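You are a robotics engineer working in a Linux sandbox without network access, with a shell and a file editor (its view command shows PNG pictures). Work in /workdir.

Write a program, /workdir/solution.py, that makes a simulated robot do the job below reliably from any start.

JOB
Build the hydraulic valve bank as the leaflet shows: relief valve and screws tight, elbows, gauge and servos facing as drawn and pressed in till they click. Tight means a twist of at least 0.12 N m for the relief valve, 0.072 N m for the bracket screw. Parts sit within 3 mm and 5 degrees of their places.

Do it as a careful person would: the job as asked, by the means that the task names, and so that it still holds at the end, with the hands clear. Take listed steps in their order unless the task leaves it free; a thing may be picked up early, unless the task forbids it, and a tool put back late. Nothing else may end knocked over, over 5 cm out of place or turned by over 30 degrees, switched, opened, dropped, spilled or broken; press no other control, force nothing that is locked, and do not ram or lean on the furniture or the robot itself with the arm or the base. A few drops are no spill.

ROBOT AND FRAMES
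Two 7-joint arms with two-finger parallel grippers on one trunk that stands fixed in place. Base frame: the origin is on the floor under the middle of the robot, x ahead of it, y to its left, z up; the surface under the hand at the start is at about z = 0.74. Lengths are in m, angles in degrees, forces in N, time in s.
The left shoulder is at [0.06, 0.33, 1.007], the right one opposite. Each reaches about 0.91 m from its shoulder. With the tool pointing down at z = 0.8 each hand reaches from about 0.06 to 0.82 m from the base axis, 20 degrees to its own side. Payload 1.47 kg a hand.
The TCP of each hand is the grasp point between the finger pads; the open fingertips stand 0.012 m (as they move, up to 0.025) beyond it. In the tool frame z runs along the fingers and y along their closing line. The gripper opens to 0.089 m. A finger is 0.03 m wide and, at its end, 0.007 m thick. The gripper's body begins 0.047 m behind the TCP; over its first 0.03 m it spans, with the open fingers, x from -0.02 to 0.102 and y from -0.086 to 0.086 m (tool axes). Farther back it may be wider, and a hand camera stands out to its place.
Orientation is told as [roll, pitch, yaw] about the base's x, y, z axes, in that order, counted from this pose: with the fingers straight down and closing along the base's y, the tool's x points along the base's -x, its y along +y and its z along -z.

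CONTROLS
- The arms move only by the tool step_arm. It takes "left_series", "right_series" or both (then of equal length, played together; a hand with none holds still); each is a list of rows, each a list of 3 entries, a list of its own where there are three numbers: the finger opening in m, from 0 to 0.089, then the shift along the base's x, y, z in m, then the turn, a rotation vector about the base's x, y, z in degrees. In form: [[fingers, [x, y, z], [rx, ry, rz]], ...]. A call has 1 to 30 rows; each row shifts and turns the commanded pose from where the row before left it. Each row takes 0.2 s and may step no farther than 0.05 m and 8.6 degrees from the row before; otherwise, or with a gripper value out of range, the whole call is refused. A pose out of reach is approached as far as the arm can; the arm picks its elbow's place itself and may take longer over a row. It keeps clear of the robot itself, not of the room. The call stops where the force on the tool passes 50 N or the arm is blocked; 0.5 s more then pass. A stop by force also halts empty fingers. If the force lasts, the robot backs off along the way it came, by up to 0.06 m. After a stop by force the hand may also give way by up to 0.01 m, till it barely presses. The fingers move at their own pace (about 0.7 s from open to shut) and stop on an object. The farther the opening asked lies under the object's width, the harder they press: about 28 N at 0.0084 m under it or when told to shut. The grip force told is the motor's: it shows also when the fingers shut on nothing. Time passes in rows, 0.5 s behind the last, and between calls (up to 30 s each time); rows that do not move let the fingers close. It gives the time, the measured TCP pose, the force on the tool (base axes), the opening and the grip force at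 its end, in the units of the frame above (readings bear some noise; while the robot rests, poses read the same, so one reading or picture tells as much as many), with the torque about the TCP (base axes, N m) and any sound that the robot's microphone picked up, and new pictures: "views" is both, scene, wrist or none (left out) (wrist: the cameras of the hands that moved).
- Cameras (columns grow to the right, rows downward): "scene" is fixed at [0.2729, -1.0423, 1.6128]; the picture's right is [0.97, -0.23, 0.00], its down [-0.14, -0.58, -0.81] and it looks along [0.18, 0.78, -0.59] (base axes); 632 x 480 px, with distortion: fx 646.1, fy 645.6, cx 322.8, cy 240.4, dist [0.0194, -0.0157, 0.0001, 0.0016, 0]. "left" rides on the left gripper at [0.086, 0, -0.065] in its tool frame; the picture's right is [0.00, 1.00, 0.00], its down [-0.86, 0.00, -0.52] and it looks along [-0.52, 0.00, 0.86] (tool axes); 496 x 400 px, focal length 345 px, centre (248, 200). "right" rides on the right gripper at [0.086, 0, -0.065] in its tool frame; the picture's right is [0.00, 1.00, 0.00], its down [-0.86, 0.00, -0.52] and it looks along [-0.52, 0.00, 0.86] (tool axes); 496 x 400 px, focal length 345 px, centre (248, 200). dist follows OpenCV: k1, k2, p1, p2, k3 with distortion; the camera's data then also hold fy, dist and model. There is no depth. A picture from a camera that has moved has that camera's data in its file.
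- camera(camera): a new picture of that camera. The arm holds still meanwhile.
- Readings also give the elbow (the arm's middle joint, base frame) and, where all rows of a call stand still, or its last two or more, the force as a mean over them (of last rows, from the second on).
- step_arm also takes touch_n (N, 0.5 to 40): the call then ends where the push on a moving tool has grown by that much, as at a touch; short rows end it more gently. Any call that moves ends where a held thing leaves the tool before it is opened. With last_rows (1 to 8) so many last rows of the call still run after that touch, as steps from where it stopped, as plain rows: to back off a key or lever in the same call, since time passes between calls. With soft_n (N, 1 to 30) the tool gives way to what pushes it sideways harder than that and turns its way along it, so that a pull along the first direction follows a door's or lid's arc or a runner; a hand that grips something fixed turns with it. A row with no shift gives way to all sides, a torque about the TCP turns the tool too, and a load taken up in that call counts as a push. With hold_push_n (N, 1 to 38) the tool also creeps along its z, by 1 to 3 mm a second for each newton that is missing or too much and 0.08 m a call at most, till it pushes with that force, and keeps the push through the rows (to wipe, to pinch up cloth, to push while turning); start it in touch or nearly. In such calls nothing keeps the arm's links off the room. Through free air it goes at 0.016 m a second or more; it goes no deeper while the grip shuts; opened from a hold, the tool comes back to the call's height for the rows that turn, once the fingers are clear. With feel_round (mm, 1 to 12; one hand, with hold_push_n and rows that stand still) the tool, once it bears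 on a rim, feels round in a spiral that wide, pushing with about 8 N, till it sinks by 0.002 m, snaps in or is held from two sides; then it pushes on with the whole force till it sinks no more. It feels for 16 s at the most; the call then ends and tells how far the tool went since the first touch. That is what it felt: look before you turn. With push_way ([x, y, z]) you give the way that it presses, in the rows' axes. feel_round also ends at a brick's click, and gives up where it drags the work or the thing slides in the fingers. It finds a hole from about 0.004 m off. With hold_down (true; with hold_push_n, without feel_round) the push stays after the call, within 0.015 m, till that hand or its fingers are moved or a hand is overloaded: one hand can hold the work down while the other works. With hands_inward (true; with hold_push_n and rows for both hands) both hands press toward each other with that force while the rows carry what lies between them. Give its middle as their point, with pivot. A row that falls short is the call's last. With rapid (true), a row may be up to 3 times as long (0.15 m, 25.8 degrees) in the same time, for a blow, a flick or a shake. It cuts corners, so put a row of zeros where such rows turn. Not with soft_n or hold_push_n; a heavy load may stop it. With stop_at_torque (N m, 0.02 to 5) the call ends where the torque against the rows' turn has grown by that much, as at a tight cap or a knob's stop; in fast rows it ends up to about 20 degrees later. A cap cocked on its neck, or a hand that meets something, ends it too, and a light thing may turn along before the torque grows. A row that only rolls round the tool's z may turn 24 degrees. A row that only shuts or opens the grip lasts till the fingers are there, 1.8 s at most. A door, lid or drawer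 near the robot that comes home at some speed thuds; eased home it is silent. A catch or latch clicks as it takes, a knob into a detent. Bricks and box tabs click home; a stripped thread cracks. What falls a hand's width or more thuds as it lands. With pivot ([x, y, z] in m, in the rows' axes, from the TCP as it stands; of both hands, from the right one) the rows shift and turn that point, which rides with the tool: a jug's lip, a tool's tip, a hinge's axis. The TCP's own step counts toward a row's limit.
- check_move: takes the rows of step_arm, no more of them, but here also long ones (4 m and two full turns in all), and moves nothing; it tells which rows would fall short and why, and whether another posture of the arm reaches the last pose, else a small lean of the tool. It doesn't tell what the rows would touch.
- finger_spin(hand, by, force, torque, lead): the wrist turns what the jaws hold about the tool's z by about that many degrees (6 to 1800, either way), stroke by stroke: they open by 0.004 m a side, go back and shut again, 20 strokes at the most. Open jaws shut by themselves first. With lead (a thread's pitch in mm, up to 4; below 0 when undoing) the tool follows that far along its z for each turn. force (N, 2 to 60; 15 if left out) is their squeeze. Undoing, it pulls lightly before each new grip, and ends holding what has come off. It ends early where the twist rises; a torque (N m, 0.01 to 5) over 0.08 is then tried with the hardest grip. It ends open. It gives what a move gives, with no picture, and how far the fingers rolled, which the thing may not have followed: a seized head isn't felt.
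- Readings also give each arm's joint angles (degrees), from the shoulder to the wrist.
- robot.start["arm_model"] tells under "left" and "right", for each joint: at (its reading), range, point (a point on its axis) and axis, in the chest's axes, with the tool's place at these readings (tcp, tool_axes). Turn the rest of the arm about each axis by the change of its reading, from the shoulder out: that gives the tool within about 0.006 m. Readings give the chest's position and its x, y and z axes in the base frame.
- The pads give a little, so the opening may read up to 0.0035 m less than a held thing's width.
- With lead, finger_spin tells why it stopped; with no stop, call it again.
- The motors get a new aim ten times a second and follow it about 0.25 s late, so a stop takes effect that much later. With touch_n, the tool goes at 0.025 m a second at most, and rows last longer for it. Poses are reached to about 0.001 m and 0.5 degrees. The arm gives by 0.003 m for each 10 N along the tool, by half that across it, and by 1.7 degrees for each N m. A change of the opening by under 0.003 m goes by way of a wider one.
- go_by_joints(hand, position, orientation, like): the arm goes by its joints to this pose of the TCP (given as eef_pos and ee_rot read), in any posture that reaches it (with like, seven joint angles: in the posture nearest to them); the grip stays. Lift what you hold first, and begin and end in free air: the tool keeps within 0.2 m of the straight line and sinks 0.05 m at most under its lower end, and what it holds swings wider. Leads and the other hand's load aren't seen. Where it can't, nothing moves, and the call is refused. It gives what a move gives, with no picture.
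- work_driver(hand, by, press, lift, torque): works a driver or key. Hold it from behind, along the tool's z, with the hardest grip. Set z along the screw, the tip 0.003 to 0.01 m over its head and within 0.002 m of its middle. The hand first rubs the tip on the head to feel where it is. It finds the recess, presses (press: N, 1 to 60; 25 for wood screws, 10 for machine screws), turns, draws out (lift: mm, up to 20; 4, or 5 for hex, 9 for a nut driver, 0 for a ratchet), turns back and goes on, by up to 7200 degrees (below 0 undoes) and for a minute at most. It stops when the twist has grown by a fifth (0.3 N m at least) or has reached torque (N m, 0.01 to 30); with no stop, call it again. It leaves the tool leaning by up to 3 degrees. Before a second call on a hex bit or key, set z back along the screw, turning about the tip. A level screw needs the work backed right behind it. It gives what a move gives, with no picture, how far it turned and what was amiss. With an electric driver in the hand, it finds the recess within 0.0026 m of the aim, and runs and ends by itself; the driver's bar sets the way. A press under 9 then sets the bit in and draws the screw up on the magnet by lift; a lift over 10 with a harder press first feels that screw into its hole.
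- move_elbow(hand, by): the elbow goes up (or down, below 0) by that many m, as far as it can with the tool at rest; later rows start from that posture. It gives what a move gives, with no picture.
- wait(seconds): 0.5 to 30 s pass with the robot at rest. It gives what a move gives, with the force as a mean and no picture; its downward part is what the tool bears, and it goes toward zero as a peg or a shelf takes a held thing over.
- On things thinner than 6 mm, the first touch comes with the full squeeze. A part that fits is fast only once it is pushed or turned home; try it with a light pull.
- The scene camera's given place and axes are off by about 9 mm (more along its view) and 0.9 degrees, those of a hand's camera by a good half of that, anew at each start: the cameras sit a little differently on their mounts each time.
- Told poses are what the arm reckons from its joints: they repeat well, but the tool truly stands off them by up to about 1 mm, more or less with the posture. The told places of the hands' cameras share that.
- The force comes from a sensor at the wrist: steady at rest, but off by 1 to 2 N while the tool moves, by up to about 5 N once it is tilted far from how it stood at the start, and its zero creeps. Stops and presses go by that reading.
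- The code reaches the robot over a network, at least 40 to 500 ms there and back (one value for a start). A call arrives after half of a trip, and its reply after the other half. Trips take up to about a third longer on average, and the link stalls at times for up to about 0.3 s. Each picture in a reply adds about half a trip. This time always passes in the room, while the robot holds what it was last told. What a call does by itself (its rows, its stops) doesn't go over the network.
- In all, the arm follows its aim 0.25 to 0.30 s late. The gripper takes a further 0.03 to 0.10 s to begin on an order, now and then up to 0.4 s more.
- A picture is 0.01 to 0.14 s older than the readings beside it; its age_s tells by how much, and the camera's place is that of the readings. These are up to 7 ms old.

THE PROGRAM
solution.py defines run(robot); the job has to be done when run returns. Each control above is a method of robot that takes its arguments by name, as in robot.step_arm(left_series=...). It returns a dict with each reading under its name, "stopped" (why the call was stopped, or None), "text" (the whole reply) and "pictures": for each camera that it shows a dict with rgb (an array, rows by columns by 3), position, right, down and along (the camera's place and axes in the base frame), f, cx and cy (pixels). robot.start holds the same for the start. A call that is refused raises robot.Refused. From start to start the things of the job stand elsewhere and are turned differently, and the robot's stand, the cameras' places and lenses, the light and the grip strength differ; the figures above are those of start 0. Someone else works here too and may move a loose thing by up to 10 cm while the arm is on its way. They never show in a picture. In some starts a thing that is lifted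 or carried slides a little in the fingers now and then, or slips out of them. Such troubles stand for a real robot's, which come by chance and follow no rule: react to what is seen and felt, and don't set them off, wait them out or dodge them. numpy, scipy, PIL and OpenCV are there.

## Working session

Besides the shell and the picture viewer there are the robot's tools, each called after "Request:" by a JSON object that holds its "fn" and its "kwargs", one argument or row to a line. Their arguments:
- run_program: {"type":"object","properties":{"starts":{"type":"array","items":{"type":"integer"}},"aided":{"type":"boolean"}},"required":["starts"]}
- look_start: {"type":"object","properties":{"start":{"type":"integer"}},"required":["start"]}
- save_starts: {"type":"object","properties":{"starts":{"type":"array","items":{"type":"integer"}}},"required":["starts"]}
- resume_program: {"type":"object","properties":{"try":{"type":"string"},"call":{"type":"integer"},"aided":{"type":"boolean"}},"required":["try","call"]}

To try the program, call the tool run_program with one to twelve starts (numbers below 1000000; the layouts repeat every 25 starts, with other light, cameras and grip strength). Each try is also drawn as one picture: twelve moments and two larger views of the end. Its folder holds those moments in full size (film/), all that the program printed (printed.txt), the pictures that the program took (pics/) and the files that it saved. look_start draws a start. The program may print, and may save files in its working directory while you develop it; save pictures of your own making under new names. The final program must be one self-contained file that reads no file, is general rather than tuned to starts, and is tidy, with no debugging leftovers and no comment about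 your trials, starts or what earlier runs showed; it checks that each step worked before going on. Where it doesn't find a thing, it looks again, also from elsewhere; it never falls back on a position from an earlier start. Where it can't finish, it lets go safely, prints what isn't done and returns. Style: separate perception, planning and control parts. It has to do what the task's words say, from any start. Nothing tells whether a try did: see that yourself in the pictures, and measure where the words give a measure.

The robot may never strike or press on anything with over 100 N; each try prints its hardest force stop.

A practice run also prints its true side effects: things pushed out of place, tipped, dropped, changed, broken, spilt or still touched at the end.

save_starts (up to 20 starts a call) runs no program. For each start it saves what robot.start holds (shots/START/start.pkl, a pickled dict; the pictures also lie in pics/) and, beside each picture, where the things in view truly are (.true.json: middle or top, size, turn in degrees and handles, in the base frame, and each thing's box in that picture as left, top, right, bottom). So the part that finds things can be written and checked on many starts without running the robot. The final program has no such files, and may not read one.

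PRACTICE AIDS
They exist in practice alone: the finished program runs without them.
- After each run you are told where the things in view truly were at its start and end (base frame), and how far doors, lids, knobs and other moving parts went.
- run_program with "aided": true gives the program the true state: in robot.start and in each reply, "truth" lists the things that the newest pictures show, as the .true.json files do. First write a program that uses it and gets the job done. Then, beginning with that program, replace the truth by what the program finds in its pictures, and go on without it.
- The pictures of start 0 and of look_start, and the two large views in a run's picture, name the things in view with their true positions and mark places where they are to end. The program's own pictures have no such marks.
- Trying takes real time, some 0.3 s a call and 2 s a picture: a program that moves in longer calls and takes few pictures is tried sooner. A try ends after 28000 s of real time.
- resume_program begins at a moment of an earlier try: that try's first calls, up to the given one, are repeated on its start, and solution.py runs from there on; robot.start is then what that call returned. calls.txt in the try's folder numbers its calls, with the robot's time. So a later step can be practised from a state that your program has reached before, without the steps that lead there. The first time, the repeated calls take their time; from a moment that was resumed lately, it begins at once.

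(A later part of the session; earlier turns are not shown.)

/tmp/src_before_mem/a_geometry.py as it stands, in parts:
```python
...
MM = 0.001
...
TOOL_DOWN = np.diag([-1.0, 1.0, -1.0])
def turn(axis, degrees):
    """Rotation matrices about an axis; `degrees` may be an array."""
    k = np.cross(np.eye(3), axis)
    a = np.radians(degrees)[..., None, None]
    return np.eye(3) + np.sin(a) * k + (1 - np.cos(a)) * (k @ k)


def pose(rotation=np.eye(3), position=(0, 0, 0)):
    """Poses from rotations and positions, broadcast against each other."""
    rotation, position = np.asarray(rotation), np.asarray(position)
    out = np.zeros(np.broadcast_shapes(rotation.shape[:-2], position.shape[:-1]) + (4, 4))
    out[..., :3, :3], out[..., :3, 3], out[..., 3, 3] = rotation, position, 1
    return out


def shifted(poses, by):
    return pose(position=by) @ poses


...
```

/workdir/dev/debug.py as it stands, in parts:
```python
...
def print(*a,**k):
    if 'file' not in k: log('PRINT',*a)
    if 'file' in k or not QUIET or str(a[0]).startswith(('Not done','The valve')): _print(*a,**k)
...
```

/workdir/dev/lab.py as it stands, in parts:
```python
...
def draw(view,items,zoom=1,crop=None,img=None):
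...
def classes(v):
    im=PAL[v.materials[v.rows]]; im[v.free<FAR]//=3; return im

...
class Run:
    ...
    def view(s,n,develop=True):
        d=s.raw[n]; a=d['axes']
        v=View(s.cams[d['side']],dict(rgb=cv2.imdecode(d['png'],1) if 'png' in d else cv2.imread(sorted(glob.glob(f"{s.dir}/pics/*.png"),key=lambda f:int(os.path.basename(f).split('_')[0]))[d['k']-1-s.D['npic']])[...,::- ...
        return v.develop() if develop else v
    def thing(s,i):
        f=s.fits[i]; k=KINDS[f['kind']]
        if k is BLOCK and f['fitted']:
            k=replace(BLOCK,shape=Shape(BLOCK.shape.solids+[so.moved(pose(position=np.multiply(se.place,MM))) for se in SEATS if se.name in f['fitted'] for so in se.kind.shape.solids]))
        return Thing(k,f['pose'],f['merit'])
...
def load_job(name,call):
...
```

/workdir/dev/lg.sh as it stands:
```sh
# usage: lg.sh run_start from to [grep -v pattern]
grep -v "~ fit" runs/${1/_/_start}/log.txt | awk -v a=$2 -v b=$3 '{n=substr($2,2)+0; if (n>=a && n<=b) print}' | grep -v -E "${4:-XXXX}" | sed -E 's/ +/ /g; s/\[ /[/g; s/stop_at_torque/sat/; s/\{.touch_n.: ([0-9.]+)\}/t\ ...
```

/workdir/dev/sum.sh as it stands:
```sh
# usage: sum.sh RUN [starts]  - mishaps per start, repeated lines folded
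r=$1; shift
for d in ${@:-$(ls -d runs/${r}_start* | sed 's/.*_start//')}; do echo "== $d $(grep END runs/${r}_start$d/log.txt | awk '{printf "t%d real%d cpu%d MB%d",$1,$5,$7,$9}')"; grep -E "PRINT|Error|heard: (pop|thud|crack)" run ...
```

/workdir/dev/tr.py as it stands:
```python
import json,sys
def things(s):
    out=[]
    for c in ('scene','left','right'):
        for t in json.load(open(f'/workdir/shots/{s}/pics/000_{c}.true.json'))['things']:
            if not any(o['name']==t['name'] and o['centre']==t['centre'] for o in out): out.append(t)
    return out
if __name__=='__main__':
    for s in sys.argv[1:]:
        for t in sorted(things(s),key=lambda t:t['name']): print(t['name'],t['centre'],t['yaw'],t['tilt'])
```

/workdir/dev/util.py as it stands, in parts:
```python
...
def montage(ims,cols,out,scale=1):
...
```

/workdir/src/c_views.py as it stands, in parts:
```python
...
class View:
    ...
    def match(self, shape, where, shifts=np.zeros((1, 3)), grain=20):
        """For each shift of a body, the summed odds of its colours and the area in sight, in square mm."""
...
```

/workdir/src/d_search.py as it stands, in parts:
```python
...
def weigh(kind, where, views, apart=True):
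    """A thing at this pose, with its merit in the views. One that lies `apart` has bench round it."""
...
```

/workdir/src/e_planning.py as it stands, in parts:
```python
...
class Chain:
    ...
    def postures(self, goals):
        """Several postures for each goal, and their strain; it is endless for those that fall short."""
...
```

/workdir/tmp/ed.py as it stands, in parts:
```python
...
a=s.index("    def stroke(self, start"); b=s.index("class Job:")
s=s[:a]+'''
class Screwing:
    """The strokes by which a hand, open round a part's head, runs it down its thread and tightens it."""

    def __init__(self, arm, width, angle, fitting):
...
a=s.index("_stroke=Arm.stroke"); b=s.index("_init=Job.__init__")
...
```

```bash
cd /workdir; bash dev/sum.sh 043; W=190 bash dev/lg.sh 043_12 720 1000 "moved|travel|HELD|follow| \. step| off |park" | head -70
```

```text
== 10 t1313 real1655 cpu153 MB382
  #838 The valve bank is built.
== 12 t1474 real1774 cpu194 MB363
  #834 servo 2: there is no way to take hold of the servo
  #903#909#913#917 x11 servo 1: there is no way to take hold of the servo
  #948 Not done: servo 1
== 13 t2198 real2288 cpu244 MB385
  #66 relief valve: the fingers did not shut squarely on the part
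  #170 relief valve: the block is not where it was
  #260 spool 3: the fingers did not shut squarely on the part
  #454 heard: pop
  #1101 The valve bank is built.
== 14 t1776 real2086 cpu185 MB354
  #978 heard: pop
  #986 heard: pop|stopped in row 10 (left hand): TOUCH; the commanded pose now l
  #994 The valve bank is built.
== 16 t1588 real1931 cpu196 MB380
  #999 The valve bank is built.
== 2 t1501 real1734 cpu181 MB378
  #922 The valve bank is built.
== 3 t1891 real2195 cpu203 MB380
  #139 relief valve: the block is not where it was
  #262 coupling 3: the fingers did not shut squarely on the part
  #469#528 red elbow: the red elbow did not go in
  #1177 The valve bank is built.
== 5 t2274 real2580 cpu287 MB382
  #499#558 red elbow: the red elbow did not go in
  #1288 The valve bank is built.
== 6 t1476 real1737 cpu297 MB382
  #417 red elbow: the fingers did not shut squarely on the part
  #493 heard: pop
  #749 heard: thud, thud, thud, thud|stops so far: 1, the hardest at 125 N|stopped in row 9 (righ
  #750 heard: thud, thud, thud, thud|stops so far: 1, the hardest at 125 N
  #757 bracket screw 2: the fingers did not shut squarely on the part
  #758#780 bracket screw 2: the block is not where it was
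  #764#769#785#790 x15 bracket screw 2: the block is not to be seen
  #853 Not done: bracket screw 2, servo 1, servo 2, servo 3
== 9 t1595 real1859 cpu200 MB351
  #145 relief valve: the block is not where it was
  #381 red elbow: the part has slipped out of the fingers
  #960 The valve bank is built.
1142.5 #727 STROKE 0.078 False None
1157.2 #736 STROKE 0.072 False None
1171.9 #745 STROKE 0.065 True None
1173.6 #746 check bracket screw 2
1173.6 #747 ~ seated 188 (v747) bracket screw m0.73 [520.4 -466.5 798.2] yaw-94.3 up[0 0 100] e[-9.6 -134.5 0.2] tyaw-118.0 tilt0
1173.6 #747 = find_placed 0.01485 
1173.6 #747 fill servo 3
1173.6 #747 examine servo m0.81 [697. -410.1 747.4] yaw-38.3 up[-100 0 0] e[2.3 0.5 0.4] tyaw-79.0 tilt90
1179.7 #752 = search (servo m0.89 [694.8 -409.4 747.5] yaw154.9 up[-100 0 0] e[0.1 1.1 0.5] tyaw-79.0 tilt90) 
1179.7 #752 fetch servo m0.89 [694.8 -409.4 747.5] yaw154.9 up[-100 0 0] e[0.1 1.1 0.5] tyaw-79.0 tilt90 servo 3
1179.7 #752 = grasp None 
1179.7 #752 = dragging (right [693.6 -403.1 778.6] tilt0 q[-7 45 0 83 0 52 -112], [-0. -0. 0.]) 
1179.7 #752 drag servo m0.89 [694.8 -409.4 747.5] yaw154.9 up[-100 0 0] e[0.1 1.1 0.5] tyaw-79.0 tilt90 right [693.6 -403.1 778.6] tilt0 q[-7 45 0 83 0 52 -112] [-0. -0. 0.]
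1195.8 #758 examine servo m0.76 [774.4 -421.5 747.8] yaw-154.9 up[-100 0 0] e[2.4 -0.5 0.8] tyaw57.0 tilt90
1204.2 #765 = search (servo m0.91 [772.5 -420.8 748.1] yaw32.8 up[-100 0 0] e[0.6 0.2 1.1] tyaw57.0 tilt90) 
1204.2 #765 fetch servo m0.91 [772.5 -420.8 748.1] yaw32.8 up[-100 0 0] e[0.6 0.2 1.1] tyaw57.0 tilt90 servo 3
1204.2 #765 = grasp (right [761.5 -438.2 766.2] tilt0 q[-9 65 0 49 0 66 -67], hold w29 slant90 [20.5 0. 18.2]) 
1218.2 #773 = seating None 
1218.2 #773 lay_down servo 3
1218.2 #773 = laying [594.6 -607.4 747.4] up[-100 0 0] 
1233.6 #780 examine servo m0.00 [594.6 -607.4 747.4] yaw60.0 up[-100 0 0] e[-98.6 -165.2 0.4] tyaw-79.0 tilt90
1240.1 #785 = search (servo m0.93 [594.5 -606.9 747.3] yaw-143.7 up[-100 0 0] e[0.3 -0.8 0.3] tyaw-121.0 tilt90) 
1240.1 #785 fetch servo m0.93 [594.5 -606.9 747.3] yaw-143.7 up[-100 0 0] e[0.3 -0.8 0.3] tyaw-121.0 tilt90 servo 3
1240.1 #785 = grasp (right [609.1 -581.6 765.5] tilt65 q[-2 67 -5 62 -51 90 134], hold w29 slant25 [-4.2 0. 34.2]) 
1258.1 #797 = seating (0, 0.003) 
1258.1 #797 insert servo 3 0 0.003
1283.0 #815 check servo 3
1283.0 #816 ~ seated 203 (v816) servo m0.76 [516.8 -434.5 798.9] yaw-94.1 up[0 0 100] e[-0.2 0.5 -0.5] tyaw-94.0 tilt0
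1283.0 #816 = find_placed 0.006817 
1283.0 #816 fasten servo 3 0
1283.0 #816 = last_grip (right [516.8 -434.5 825.7] tilt0 q[-13 12 0 128 0 40 -99], hold w29 slant0 [0. 0. 26.8], 0) 
1285.4 #818 ~ seated 205 (v818) servo m0.65 [516.7 -434.4 798.9] yaw-93.8 up[0 0 100] e[-0.3 0.6 -0.5] tyaw-94.0 tilt0
1285.4 #818 = find_placed -0.375 
1292.8 #822 check servo 3
1292.8 #823 ~ seated 207 (v823) servo m0.62 [517.1 -434.4 798.5] yaw-93.1 up[0 0 100] e[-0.9 0.6 0.1] tyaw-94.0 tilt0
1292.8 #823 = find_placed -1.084 
1292.8 #823 fill servo 2
1292.8 #823 examine servo m0.73 [876.4 -391.3 747.4] yaw175.1 up[-100 0 0] e[2.7 -0.7 0.4] tyaw157.0 tilt90
1300.4 #828 = search (servo m0.85 [935.7 -416.3 748.3] yaw26.5 up[-100 0 0] e[1.1 0.4 1.3] tyaw159.0 tilt90) 
1300.4 #828 examine servo m0.85 [935.7 -416.3 748.3] yaw26.5 up[-100 0 0] e[1.1 0.4 1.3] tyaw159.0 tilt90
1307.7 #834 = search (servo m0.86 [935.8 -416.9 747.4] yaw-60.6 up[-100 0 0] e[1.2 -0.1 0.4] tyaw159.0 tilt90) 
1307.7 #834 fetch servo m0.86 [935.8 -416.9 747.4] yaw-60.6 up[-100 0 0] e[1.2 -0.1 0.4] tyaw159.0 tilt90 servo 2
1307.7 #834 = grasp None 
1307.7 #834 = dragging None 
1307.7 #834 = grasp None 
1307.7 #834 PRINT servo 2: there is no way to take hold of the servo
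1307.7 #834 examine servo m0.89 [694.8 -444.4 747.5] yaw154.9 up[-100 0 0] e[-0.9 -1.9 0.5] tyaw-79.0 tilt90
1317.0 #840 = search (servo m0.91 [695.7 -443.2 748.2] yaw-62.1 up[-100 0 0] e[-0. -0.7 1.2] tyaw-79.0 tilt90) 
1317.0 #840 fetch servo m0.91 [695.7 -443.2 748.2] yaw-62.1 up[-100 0 0] e[-0. -0.7 1.2] tyaw-79.0 tilt90 servo 2
1317.0 #840 = grasp (right [691.5 -423.1 766.4] tilt0 q[-8 46 0 83 0 50 -110], hold w29 slant90 [-20.5 -0. 18.2]) 
1334.3 #848 = seating None 
1334.3 #848 lay_down servo 2
1334.3 #848 = laying [405.4 -423.4 747.4] up[-100 0 0] 
1346.3 #855 examine servo m0.00 [405.4 -423.4 747.4] yaw120.0 up[-100 0 0] e[-114.4 14.8 -54.6] tyaw-94.0 tilt0
1351.2 #860 = search (servo m0.86 [405.7 -423.9 747.9] yaw136.3 up[-100 0 0] e[-0. 1.2 0.9] tyaw-61.0 tilt90) 
1351.2 #860 fetch servo m0.86 [405.7 -423.9 747.9] yaw136.3 up[-100 0 0] e[-0. 1.2 0.9] tyaw-61.0 tilt90 servo 2
1351.2 #860 = grasp (right [391.3 -398.6 766.3] tilt65 q[37 50 0 147 89 -64 19], hold w29 slant25 [-4.2 -0. 34.2]) 
1369.6 #871 = seating (0, 0.0015) 
1369.6 #871 insert servo 2 0 0.0015
1390.2 #886 check servo 2
1390.2 #887 ~ seated 223 (v887) servo m0.73 [520. -398.7 799.7] yaw-94.8 up[0 0 100] e[-0. 0.3 0.3] tyaw-94.0 tilt0
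1390.2 #887 = find_placed 0.6926 
1390.2 #887 fasten servo 2 0
1390.2 #887 = last_grip (right [520. -398.7 826.5] tilt0 q[-8 11 0 128 0 40 -94], hold w29 slant0 [0. 0. 26.8], 0) 
1392.5 #889 ~ seated 225 (v889) servo m0.65 [520. -398.9 799.3] yaw-94.7 up[0 0 100] e[0. 0.1 -0.1] tyaw-94.0 tilt0
1392.5 #889 = find_placed 0.6283 
1405.0 #896 check servo 2
1405.0 #897 ~ seated 227 (v897) servo m0.64 [520.5 -398.3 798.4] yaw-94.5 up[0 0 100] e[0.5 0.7 -0. ] tyaw-94.0 tilt0
1405.0 #897 = find_placed 0.4512 
1405.0 #897 fill servo 1
```

View /workdir/runs/043_start12/film.png

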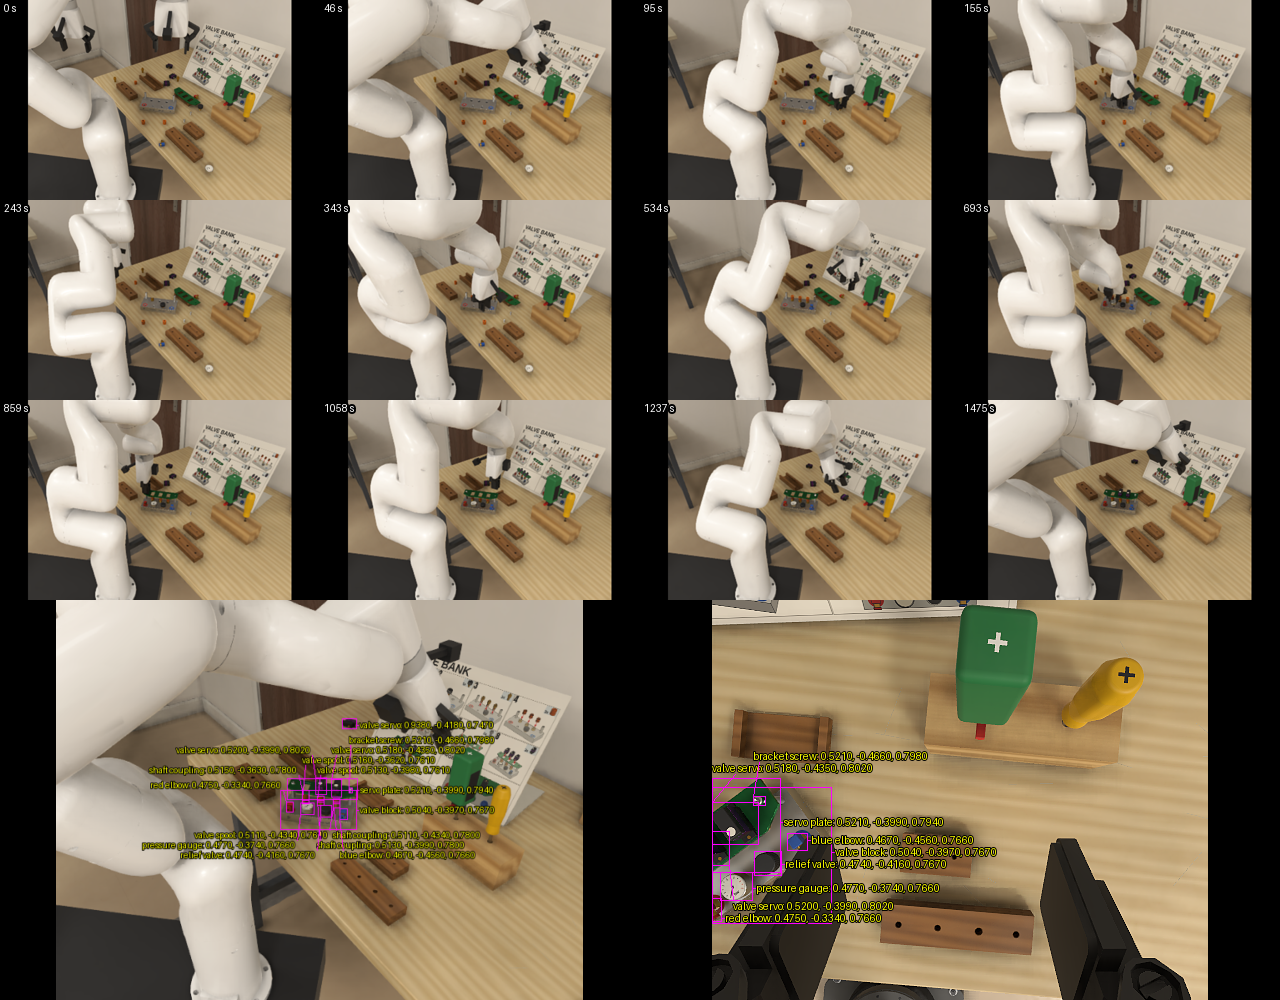

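```bash
cd /workdir; cat > tmp/t.py <<'EOF'
exec(open('dev/lab.py').read())
job=load_job('043_12',903); ch=job.arms['right'].chain
print(ch.low,ch.high, ch.shoulder)
for low3 in (ch.low[3],20,10):
  ch.low[3]=low3
  for tilt in (0,20,35,45,55,65):
    best=0
    for roll in (0,90,180):
        rs=np.arange(0.65,1.0,0.005)
        T=pose(np.tile(turn(Y,-tilt)@turn(Z,roll)@TOOL_DOWN,(len(rs),1,1)),np.c_[ch.shoulder[0]+rs,np.full(len(rs),ch.shoulder[1]),np.full(len(rs),0.77)])
        q,s=ch.postures(T); ok=np.isfinite(s).any(1); best=max(best,rs[ok].max(initial=0))
    print(low3,tilt,round(best,3),end=' | ')
  print()
print([ (t.kind.name,t.middle) for t in job.bench.loose])
EOF
python tmp/t.py; sed -n 283,302p src/e_planning.py
```

```text
[-170. -111. -170.   30. -170.  -90. -167.] [170. 113. 170. 176. 170. 173. 167.] [ 0.06 -0.33  1.01]
30.0 0 0.72 | 30.0 20 0.8 | 30.0 35 0.845 | 30.0 45 0.865 | 30.0 55 0.87 | 30.0 65 0.87 | 
20 0 0.725 | 20 20 0.805 | 20 35 0.845 | 20 45 0.865 | 20 55 0.875 | 20 65 0.87 | 
10 0 0.725 | 10 20 0.805 | 10 35 0.845 | 10 45 0.865 | 10 55 0.875 | 10 65 0.87 | 
[('servo', array([ 0.94, -0.42,  0.75]))]
        """The strain of reaching each pose with the forearm clear, and the posture for it."""
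        chain = self.chains[side]
        alike = np.round(np.c_[tools[:, :3, [0, 2]].reshape(-1, 6) * 20, tools[:, :3, 3] * 60])
        _, first, group = np.unique(alike, axis=0, return_index=True, return_inverse=True)
        joints, strain = chain.postures(tools[first])
        forearm = chain.forearm(joints.reshape(-1, 7))
        cramped = 30 * np.clip(0.26 - norm(forearm[:, -1, :2]), 0, None)
        strain += np.where(self.obstacles.clear_of(forearm), cramped, np.inf).reshape(strain.shape)
        chance = min(self.setbacks, 6) / 2 * (1 + np.sin((tools[:, :3, :3] * self.whims[side]).sum((1, 2))))
        return strain.min(1)[group] + chance, joints[np.arange(len(first)), strain.argmin(1)][group]

    def stance(self, side, tool):
        strain, joints = self.reach(side, tool[None])
        if np.isinf(strain[0]):
            raise Mishap("a pose is out of reach")
        return Stance(side, tool, joints[0])

    def costs(self, places, holds, sides, rises=(0,), wanted=True):
        """For each hand, what it costs to hold a part in each of some places in each way; and how high it can be let go."""
        tools = places[:, None] @ np.array([hold.tool for hold in holds])
```

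```bash
cd /workdir; W=165 bash dev/lg.sh 043_5 455 510 "moved|travel|follow|park| off " | cut -c8- | head -60
```

```text
#455 . step t3 [508.8 116. 793.4] f [0.1 0.5 -1. ] tz-0.07 gap21.3 g28.0 j7 -70.5 stopped in row 5: TOUCH
#456 . step t3 [508.3 115.9 793.3] f [0. 0.7 -1.2] tz-0.07 gap21.3 g27.7 j7 -69.8 stopped in row 4: TOUCH
#457 . step t4 [508.4 113.3 795.3] f [0. 0.5 -1.8] tz-0.06 gap21.3 g28.2 j7 -71.0 
#458 . step t3 [508.6 113.8 793.3] f [0.4 1.1 -1.5] tz-0.1 gap21.3 g28.3 j7 -69.8 stopped in row 6: TOUCH
#459 . step t3 [508.1 113.7 793.4] f [0.1 0.7 -1. ] tz-0.07 gap21.3 g28.0 j7 -70.2 stopped in row 3: TOUCH
#460 . step t4 [509.3 115.6 795.4] f [0.3 0.9 -1.9] tz-0.11 gap21.3 g27.4 j7 -72.1 
#461 . step t3 [510. 116.1 793.5] f [0.2 0.5 -1.2] tz-0.07 gap21.3 g27.8 j7 -71.3 stopped in row 6: TOUCH
#462 . step t3 [509.8 116.2 793.6] f [0.1 0.7 -1.4] tz-0.08 gap21.3 g27.9 j7 -70.6 stopped in row 4: TOUCH
#463 . step t4 [507.1 114.3 795.3] f [0. 0.6 -2.1] tz-0.08 gap21.3 g27.9 j7 -70.5 
#464 . step t3 [507.3 115. 793.5] f [0.4 0.9 -1.7] tz-0.11 gap21.3 g28.2 j7 -70.5 stopped in row 6: TOUCH
#465 . step t3 [507.4 115.2 793.4] f [0.2 0.6 -1.2] tz-0.09 gap21.3 g27.6 j7 -69.9 stopped in row 4: TOUCH
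#466 . step t4 [509.3 112.8 794.7] f [0.4 0.5 -2.1] tz-0.07 gap21.3 g27.9 j7 -71.3 
#467 . step t3 [510. 113.7 793.5] f [0.5 0.5 -1.4] tz-0.06 gap21.3 g28.1 j7 -71.1 stopped in row 5: TOUCH
#468 . step t3 [509.3 113.3 793.3] f [0.4 0.7 -0.9] tz-0.08 gap21.3 g28.3 j7 -70.4 stopped in row 3: TOUCH
#469 . step t4 [511.2 114.5 795.1] f [0.3 0.4 -2.3] tz-0.05 gap21.3 g27.7 j7 -71.1 
#470 . step t3 [512.1 114.7 793.3] f [0.3 0.1 -1.1] tz-0.07 gap21.3 g28.5 j7 -71.0 stopped in row 6: TOUCH
#471 . step t3 [512. 114.9 793.3] f [0.5 0.3 -1.3] tz-0.06 gap21.3 g28.2 j7 -71.1 stopped in row 4: TOUCH
#472 . step t4 [507.1 117.4 794.9] f [0.4 0.2 -2.1] tz-0.04 gap21.3 g28.0 j7 -70.8 
#473 . step t3 [507.7 118.1 793.4] f [0.1 0.7 -1.3] tz-0.09 gap21.3 g28.1 j7 -70.6 stopped in row 5: TOUCH
#474 . step t3 [507.7 117.8 793.4] f [0.2 0.7 -1.6] tz-0.09 gap21.3 g27.9 j7 -70.6 stopped in row 4: TOUCH
#475 . step t4 [506.9 112.9 794.9] f [-0.2 0.4 -2.6] tz-0.06 gap21.3 g27.8 j7 -70.3 
#476 . step t3 [507.4 113.3 793.4] f [0.5 1. -1.5] tz-0.1 gap21.3 g27.5 j7 -69.5 stopped in row 5: TOUCH
#477 . step t3 [506.9 113.1 793.3] f [0.1 0.8 -1.4] tz-0.09 gap21.3 g28.6 j7 -68.8 stopped in row 4: TOUCH
#478 . step t4 [510.6 112.7 794.9] f [0.1 0.4 -2.2] tz-0.05 gap21.3 g28.1 j7 -70.8 
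#479 . step t3 [510.8 113.4 793.3] f [-0.1 0.8 -1.8] tz-0.06 gap21.3 g27.9 j7 -70.6 stopped in row 5: TOUCH
#480 . step t3 [511.3 113.4 793.3] f [0.6 0.5 -1.6] tz-0.06 gap21.3 g27.9 j7 -70.7 stopped in row 4: TOUCH
#481 . step t4 [509.2 116.9 795.5] f [0.6 0.4 -2.4] tz-0.06 gap21.3 g27.7 j7 -71.0 
#482 . step t3 [509.6 117.7 793.4] f [0.2 0.3 -1.3] tz-0.04 gap21.3 g28.3 j7 -70.7 stopped in row 6: TOUCH
#483 . step t3 [508.9 117.7 792.9] f [-0.3 0.9 -1.3] tz-0.1 gap21.3 g27.8 j7 -69.8 stopped in row 4: TOUCH
#484 . step t4 [506.4 114.2 795.2] f [0.6 0.7 -2.4] tz-0.08 gap21.3 g27.7 j7 -71.0 
#485 . step t3 [507.1 115.2 793.5] f [0.2 0.8 -1.6] tz-0.06 gap21.3 g27.5 j7 -70.8 stopped in row 6: TOUCH
#486 . step t3 [506.6 114.7 793.4] f [0. 0.3 -1.1] tz-0.03 gap21.3 g28.0 j7 -70.1 stopped in row 4: TOUCH
#487 . step t4 [509.7 112.1 794.9] f [0. 0.6 -2. ] tz-0.07 gap21.3 g28.3 j7 -70.8 
#488 . step t3 [510. 113. 793.2] f [0.2 0.9 -1.5] tz-0.07 gap21.3 g27.8 j7 -70.5 stopped in row 5: TOUCH
#489 . step t3 [509.6 112. 793.4] f [-0.2 0.6 -1. ] tz-0.07 gap21.3 g27.9 j7 -69.8 stopped in row 3: TOUCH
#490 . step t4 [510.9 116.3 794.8] f [0.3 0.6 -2.2] tz-0.06 gap21.3 g27.8 j7 -71.7 
#491 . step t3 [511.5 117. 793.7] f [0.4 0.4 -1.9] tz-0.04 gap21.3 g27.9 j7 -71.5 stopped in row 5: TOUCH
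#492 . step t3 [511. 116.9 793.6] f [0.3 -0.1 -1.3] tz0.01 gap21.3 g27.7 j7 -70.9 stopped in row 4: TOUCH
#493 . step t4 [506.7 115.5 795.3] f [0.3 0.4 -2.2] tz-0.06 gap21.3 g28.0 j7 -70.4 
#494 . step t3 [507.4 116.6 793.4] f [0.6 0.7 -1.6] tz-0.05 gap21.3 g27.7 j7 -70.1 stopped in row 6: TOUCH
#495 . step t3 [506.7 116.6 793.2] f [-0.1 0.8 -1.4] tz-0.08 gap21.3 g27.7 j7 -69.5 stopped in row 4: TOUCH
#496 . step t4 [508.9 111. 795.3] f [0.4 0.1 -2.1] tz-0.03 gap21.3 g27.8 j7 -71.3 
#497 . step t3 [508.6 112. 793.3] f [-0.2 0.9 -1.9] tz-0.07 gap21.3 g28.3 j7 -70.4 stopped in row 6: TOUCH
#498 . step t3 [508.7 112.3 793.3] f [0.6 0.3 -1.3] tz-0.03 gap21.3 g28.0 j7 -70.5 stopped in row 4: TOUCH
#499 PRINT red elbow: the red elbow did not go in
#499 = seating (90, 0.005) 
#499 insert red elbow 90 0.005
#501 HELD kept [0 0 100] e[8.7 -2. -1.1] tyaw-1.0 tilt1
#502 . step t4 [508.6 115.7 803.8] f [0.1 0.8 -2.5] tz-0.08 gap21.3 g27.9 j7 -71.8 
#503 HELD kept [0 0 100] e[8.8 -1.6 -0.6] tyaw-1.0 tilt1
#504 . step t4 [509.1 114.8 797.9] f [0.5 0.2 -2.4] tz-0.03 gap21.3 g28.0 j7 -71.1 
#505 HELD kept [0 0 100] e[8.3 -1.5 -1.5] tyaw-1.0 tilt1
#506 . step t4 [509.2 114.6 796.1] f [0.6 0.6 -2.6] tz-0.07 gap21.3 g28.1 j7 -70.8 
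#507 . step t4 [508.8 115.5 796.4] f [0.5 0.3 -2.5] tz-0.04 gap21.3 g27.3 j7 -70.7 
#508 . step t3 [509. 116.2 793.4] f [0.2 0.6 -1.5] tz-0.05 gap21.3 g27.8 j7 -70.3 stopped in row 6: TOUCH
#509 . step t3 [508.9 116. 793.4] f [0.3 0.5 -1.3] tz-0.06 gap21.3 g28.4 j7 -70.3 stopped in row 4: TOUCH
#510 . step t4 [510.1 114.1 795.2] f [0.4 0.4 -2.5] tz-0.05 gap21.3 g28.5 j7 -71.7 
```

```bash
cd /workdir; W=175 bash dev/lg.sh 043_14 955 995 "moved|travel|follow|park" | cut -c8- | head -40
```

```text
#956 HELD kept [-100 0 1] e[0. 0.7 0.1] tyaw6.0 tilt90
#956 = seating (0, 0) 
#956 insert servo 1 0 0
#961 HELD kept [0 0 100] e[-0.5 0.1 1.2] tyaw46.0 tilt1
#962 . step t4 [537.4 50.3 845.9] f [0.6 -0.3 0.2] tz0.04 gap30.0 g28.0 j7 -71.3 
#963 HELD kept [0 0 100] e[-1.1 -0.3 -0.1] tyaw46.0 tilt1
#964 . step t4 [537.6 50.5 839.1] f [0.5 0. 0.3] tz0.03 gap30.0 g28.0 j7 -70.7 
#965 HELD kept [0 0 100] e[-0.8 -0.4 0.1] tyaw46.0 tilt1
#966 . step t4 [536.6 50. 838. ] f [0.6 0.3 0.4] tz0.02 gap30.0 g27.6 j7 -70.5 
#967 . step t4 [537.8 49.1 837.9] f [0.5 0.1 0. ] tz0.02 gap30.0 g27.4 j7 -70.7 
#968 . step t3 [537.6 49.1 835.7] f [0. -0.5 0.7] tz0.05 gap30.0 g27.9 j7 -70.6 stopped in row 4: TOUCH
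#969 . step t3 [537.3 48.9 835.4] f [-1.2 -0.6 1. ] tz0.04 gap30.0 g28.0 j7 -70.5 stopped in row 3: TOUCH
#970 . step t4 [539.9 51.6 837.1] f [0.7 0. 0.2] tz0.03 gap30.0 g28.1 j7 -70.8 
#971 . step t3 [539.9 51.1 837.3] f [0.6 -0.1 0.5] tz0.02 gap30.0 g28.5 j7 -70.8 stopped in row 4: TOUCH
#972 . step t3 [539.9 51.1 837.2] f [0.6 0. 1. ] tz0.02 gap30.0 g27.7 j7 -70.8 stopped in row 3: TOUCH
#973 . step t4 [536. 51.3 839.3] f [0.5 0.3 0.4] tz0.01 gap30.0 g28.2 j7 -70.7 
#974 . step t3 [536.3 51.4 837.1] f [0.1 0.2 0.7] tz0.0 gap30.0 g27.7 j7 -70.5 stopped in row 4: TOUCH
#975 . step t3 [536.4 50.4 836.3] f [1.8 -1.4 0.9] tz-0.03 gap30.0 g28.4 j7 -70.4 stopped in row 4: TOUCH
#976 . step t4 [536.6 50.3 838.1] f [0.3 0.2 0. ] tz0.0 gap30.0 g27.0 j7 -70.7 
#977 . step t3 [536.2 49.3 828.8] f [0.8 -1.7 -0.9] tz-0.06 gap30.0 g28.1 j7 -69.6 heard: snap|stopped in row 8: TOUCH
#978 . step [536.8 50.5 829.6] f [0.4 0.1 0.4] tz0.01 gap35.9 g0.0 j7 -69.4 heard: pop
#979 check servo 1
#980 ~ seated 228 (v980) servo m0.72 [549.7 64. 797.9] yaw46.2 up[0 0 100] e[-0.3 -0. -0.5] tyaw47.0 tilt0
#980 off [-0. -0.1 0.1]
#980 = find_placed 0.241 
#980 fasten servo 1 0
#980 = last_grip (left [549.7 64. 824.7] tilt0 q[25 26 4 106 -2 47 76], hold w29 slant0 [-0. 0. 26.8], 0) 
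#982 ~ seated 230 (v982) servo m0.72 [550.6 62.6 798.8] yaw46.3 up[0 0 100] e[0.6 -1.4 0.4] tyaw47.0 tilt0
#982 off [0.6 -0.7 -0.3]
#982 = find_placed -0.2733 
#983 . step t6 [551.2 63. 841.6] f [0.5 0. -0.4] tz0.0 gap35.9 g0.0 j7 76.0 
#984 . step t4 [550.4 62.9 825.7] f [0.4 0.3 -0.5] tz0.01 gap35.9 g0.0 j7 76.1 
#985 . step [549.8 63. 826.3] f [-2. 1.1 0.9] tz0.02 gap30.0 g27.8 j7 76.1 heard: snap
#986 . step t14 [551. 62.3 825.9] f [0.6 0.1 -0.6] tz0.0 gap30.0 g28.1 j7 76.1 heard: pop|stopped in row 10: TOUCH
#988 . step t20 [551. 62.4 826.1] f [0.1 0.6 0.7] tz-0.01 gap30.0 g28.0 j7 76.1 heard: snap|stopped in row 15: TOUCH
#990 check servo 1
#991 ~ seated 232 (v991) servo m0.69 [551.5 62.5 798.8] yaw46.5 up[0 0 100] e[0.5 0.5 0.4] tyaw46.0 tilt0
#991 off [0.2 0.2 -0. ]
#991 = find_placed -0.2717 
#994 PRINT The valve bank is built.
```

```bash
cd /workdir; W=185 bash dev/lg.sh 043_5 400 453 "travel|park| off |step" | cut -c8- | head -50; echo; W=185 bash dev/lg.sh 043_3 400 425 "travel|park| off |step" | cut -c8- | head -40
```

```text
#419 examine red elbow m0.60 [417. -99.1 745.8] yaw135.2 up[0 -100 0] e[4.2 -3. 4.3] tyaw-56.0 tilt90
#425 = search (red elbow m0.78 [416.7 -100.2 745.1] yaw-157.6 up[-100 0 0] e[0.6 -0.8 -0.9] tyaw-56.0 tilt90) 
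#425 fetch red elbow m0.78 [416.7 -100.2 745.1] yaw-157.6 up[-100 0 0] e[0.6 -0.8 -0.9] tyaw-56.0 tilt90 red elbow
#425 = grasp (right [397.4 -113. 769.7] tilt50 q[19 34 1 165 -20 -67 -9], hold w21 slant40 [-4.2 4.6 33.2]) [17s]
#431 ~ follow 132 (v431) red elbow m0.81 [418.4 -98.6 745.1] yaw179.3 up[-100 0 0] e[2.4 0.9 -0.9] tyaw-56.0 tilt90
#431 moved [1.7 1.7 0. ] [0.1 -0. -0.4]
#436 ~ follow 133 (v436) red elbow m0.80 [417.5 -99.4 782.3] yaw-93.0 up[-100 1 1] e[1.5 1.2 -7.7] tyaw-51.0 tilt90
#436 moved [-1.1 -0.4 -7.5] [-0.4 0.2 -0.5]
#436 HELD SLID [-100 1 1] e[1.5 1.2 -7.7] tyaw-51.0 tilt90
#436 = seating (90, 0.005) 
#436 insert red elbow 90 0.005
#437 REFUSED go_by_joints it found no way there; nothing moved
#442 ~ follow 134 (v442) red elbow m0.78 [540.5 119.6 806.1] yaw-0.6 up[1 0 100] e[9.4 -0.9 -0.9] tyaw0.0 tilt2
#442 moved [-0.1 -0.1 0.2] [-0. 0.1 -0.1]
#442 HELD kept [1 0 100] e[9.5 -0.8 -1. ] tyaw0.0 tilt2
#442 ~ follow 135 (v442) valve block m0.75 [540.1 56.7 761.2] yaw-90.9 up[0 0 100] e[1.6 -1.8] tyaw-91.0
#444 ~ follow 136 (v444) red elbow m0.81 [540.9 117.4 780.6] yaw-1.3 up[-1 0 100] e[8.8 -1.1 -1.4] tyaw-1.0 tilt2
#444 moved [-0.1 0.1 -0. ] [0.2 0.2 -0.1]
#444 HELD kept [-1 0 100] e[8.9 -1.2 -1.4] tyaw-1.0 tilt2
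#444 ~ follow 137 (v444) valve block m0.68 [540.2 56.7 760.6] yaw-90.9 up[0 0 100] e[1.7 -1.8] tyaw-91.0
#446 ~ follow 138 (v446) red elbow m0.80 [540.8 118.3 775.1] yaw-1.2 up[0 1 100] e[8.7 -1.3 -1.9] tyaw-1.0 tilt2
#446 moved [-0.1 -0. -0.2] [0.1 0.1 -0.1]
#446 HELD kept [0 0 100] e[8.8 -1.2 -1.7] tyaw-1.0 tilt2
#446 ~ follow 139 (v446) valve block m0.74 [540. 57.1 760.9] yaw-91.0 up[0 0 100] e[1.5 -1.4] tyaw-91.0

#401 ~ follow 120 (v401) red elbow m0.83 [451.6 -23.6 745.5] yaw178.7 up[-100 0 0] e[0.6 -0.9 -0.5] tyaw-157.0 tilt90
#401 moved [-0.3 -0.7 -0. ] [0.1 0.1 -0.7]
#407 ~ follow 121 (v407) red elbow m0.80 [451.5 -23.6 785.5] yaw135.9 up[-100 0 0] e[0.5 -0.8 0.6] tyaw118.0 tilt83
#407 moved [-0.1 0.3 -4.5] [-0. -0. -0.4]
#407 HELD kept [-100 0 1] e[0.5 -1.1 5.1] tyaw118.0 tilt83
#407 = seating (0, 0) 
#407 insert red elbow 0 0
#412 ~ follow 122 (v412) red elbow m0.73 [530.2 40.6 806.9] yaw-98.5 up[1 -1 100] e[0.7 4.3 -0.1] tyaw-99.0 tilt6
#412 moved [-0.2 -0. 0.5] [-0.6 0.8 0.1]
#412 HELD kept [0 0 100] e[0.8 4.3 -0.6] tyaw-99.0 tilt6
#412 ~ follow 123 (v412) valve block m0.89 [521.6 -19.6 761.1] yaw-98.6 up[0 0 100] e[-0.2 -0.9] tyaw-99.0
#414 ~ follow 124 (v414) red elbow m0.64 [531.3 41.2 780.9] yaw-98.7 up[1 -1 100] e[0.8 4.9 -1. ] tyaw-99.0 tilt6
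#414 moved [-0.1 -0. 0.5] [-0.4 0.4 -0. ]
#414 HELD kept [0 0 100] e[0.9 4.9 -1.5] tyaw-99.0 tilt6
#414 ~ follow 125 (v414) valve block m0.86 [522. -19.4 760.8] yaw-98.6 up[-1 0 100] e[0.1 -0.7] tyaw-99.0
#416 ~ follow 126 (v416) red elbow m0.65 [530.3 39.7 776.5] yaw-98.6 up[2 -1 100] e[0.8 3.5 -1.4] tyaw-99.0 tilt7
#416 moved [-0.2 -1. 0.2] [-0.6 0.4 0.1]
#416 HELD kept [0 0 100] e[1. 4.5 -1.6] tyaw-99.0 tilt7
#416 ~ follow 127 (v416) valve block m0.84 [521.8 -19.3 760.8] yaw-98.6 up[-1 0 100] e[0. -0.6] tyaw-99.0
```

```bash
cd /workdir; cat > tmp/t.py <<'EOF'
exec(open('dev/lab.py').read())
ims=[]
for name,i,dz in (('043_start5',133,7.5),('043_start3',121,4.5)):
    R=Run(name); t=R.thing(i); v=R.view(R.fits[i]['views'][0])
    for w in (shifted(t.pose,dz*MM*Z),t.pose):
        ims.append(draw(v,[(t.kind.shape,w)],zoom=2.4,crop=(t.middle,75))); th=weigh(t.kind,w,[v],apart=False); print(name,th.merit,v.match(t.kind.shape,w,grain=32))
    ims.append(draw(v,[],zoom=2.4,crop=(t.middle,75),img=classes(v)))
montage(ims,3,'tmp/a.png')
EOF
python tmp/t.py
```

```text
043_start5 0.769014128874038 (array([744.21]), array([389.99]))
043_start5 0.8032623619709561 (array([894.55]), array([396.19]))
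043_start3 0.7022738421019485 (array([597.91]), array([413.76]))
043_start3 0.7996217015337435 (array([756.3]), array([410.49]))
```

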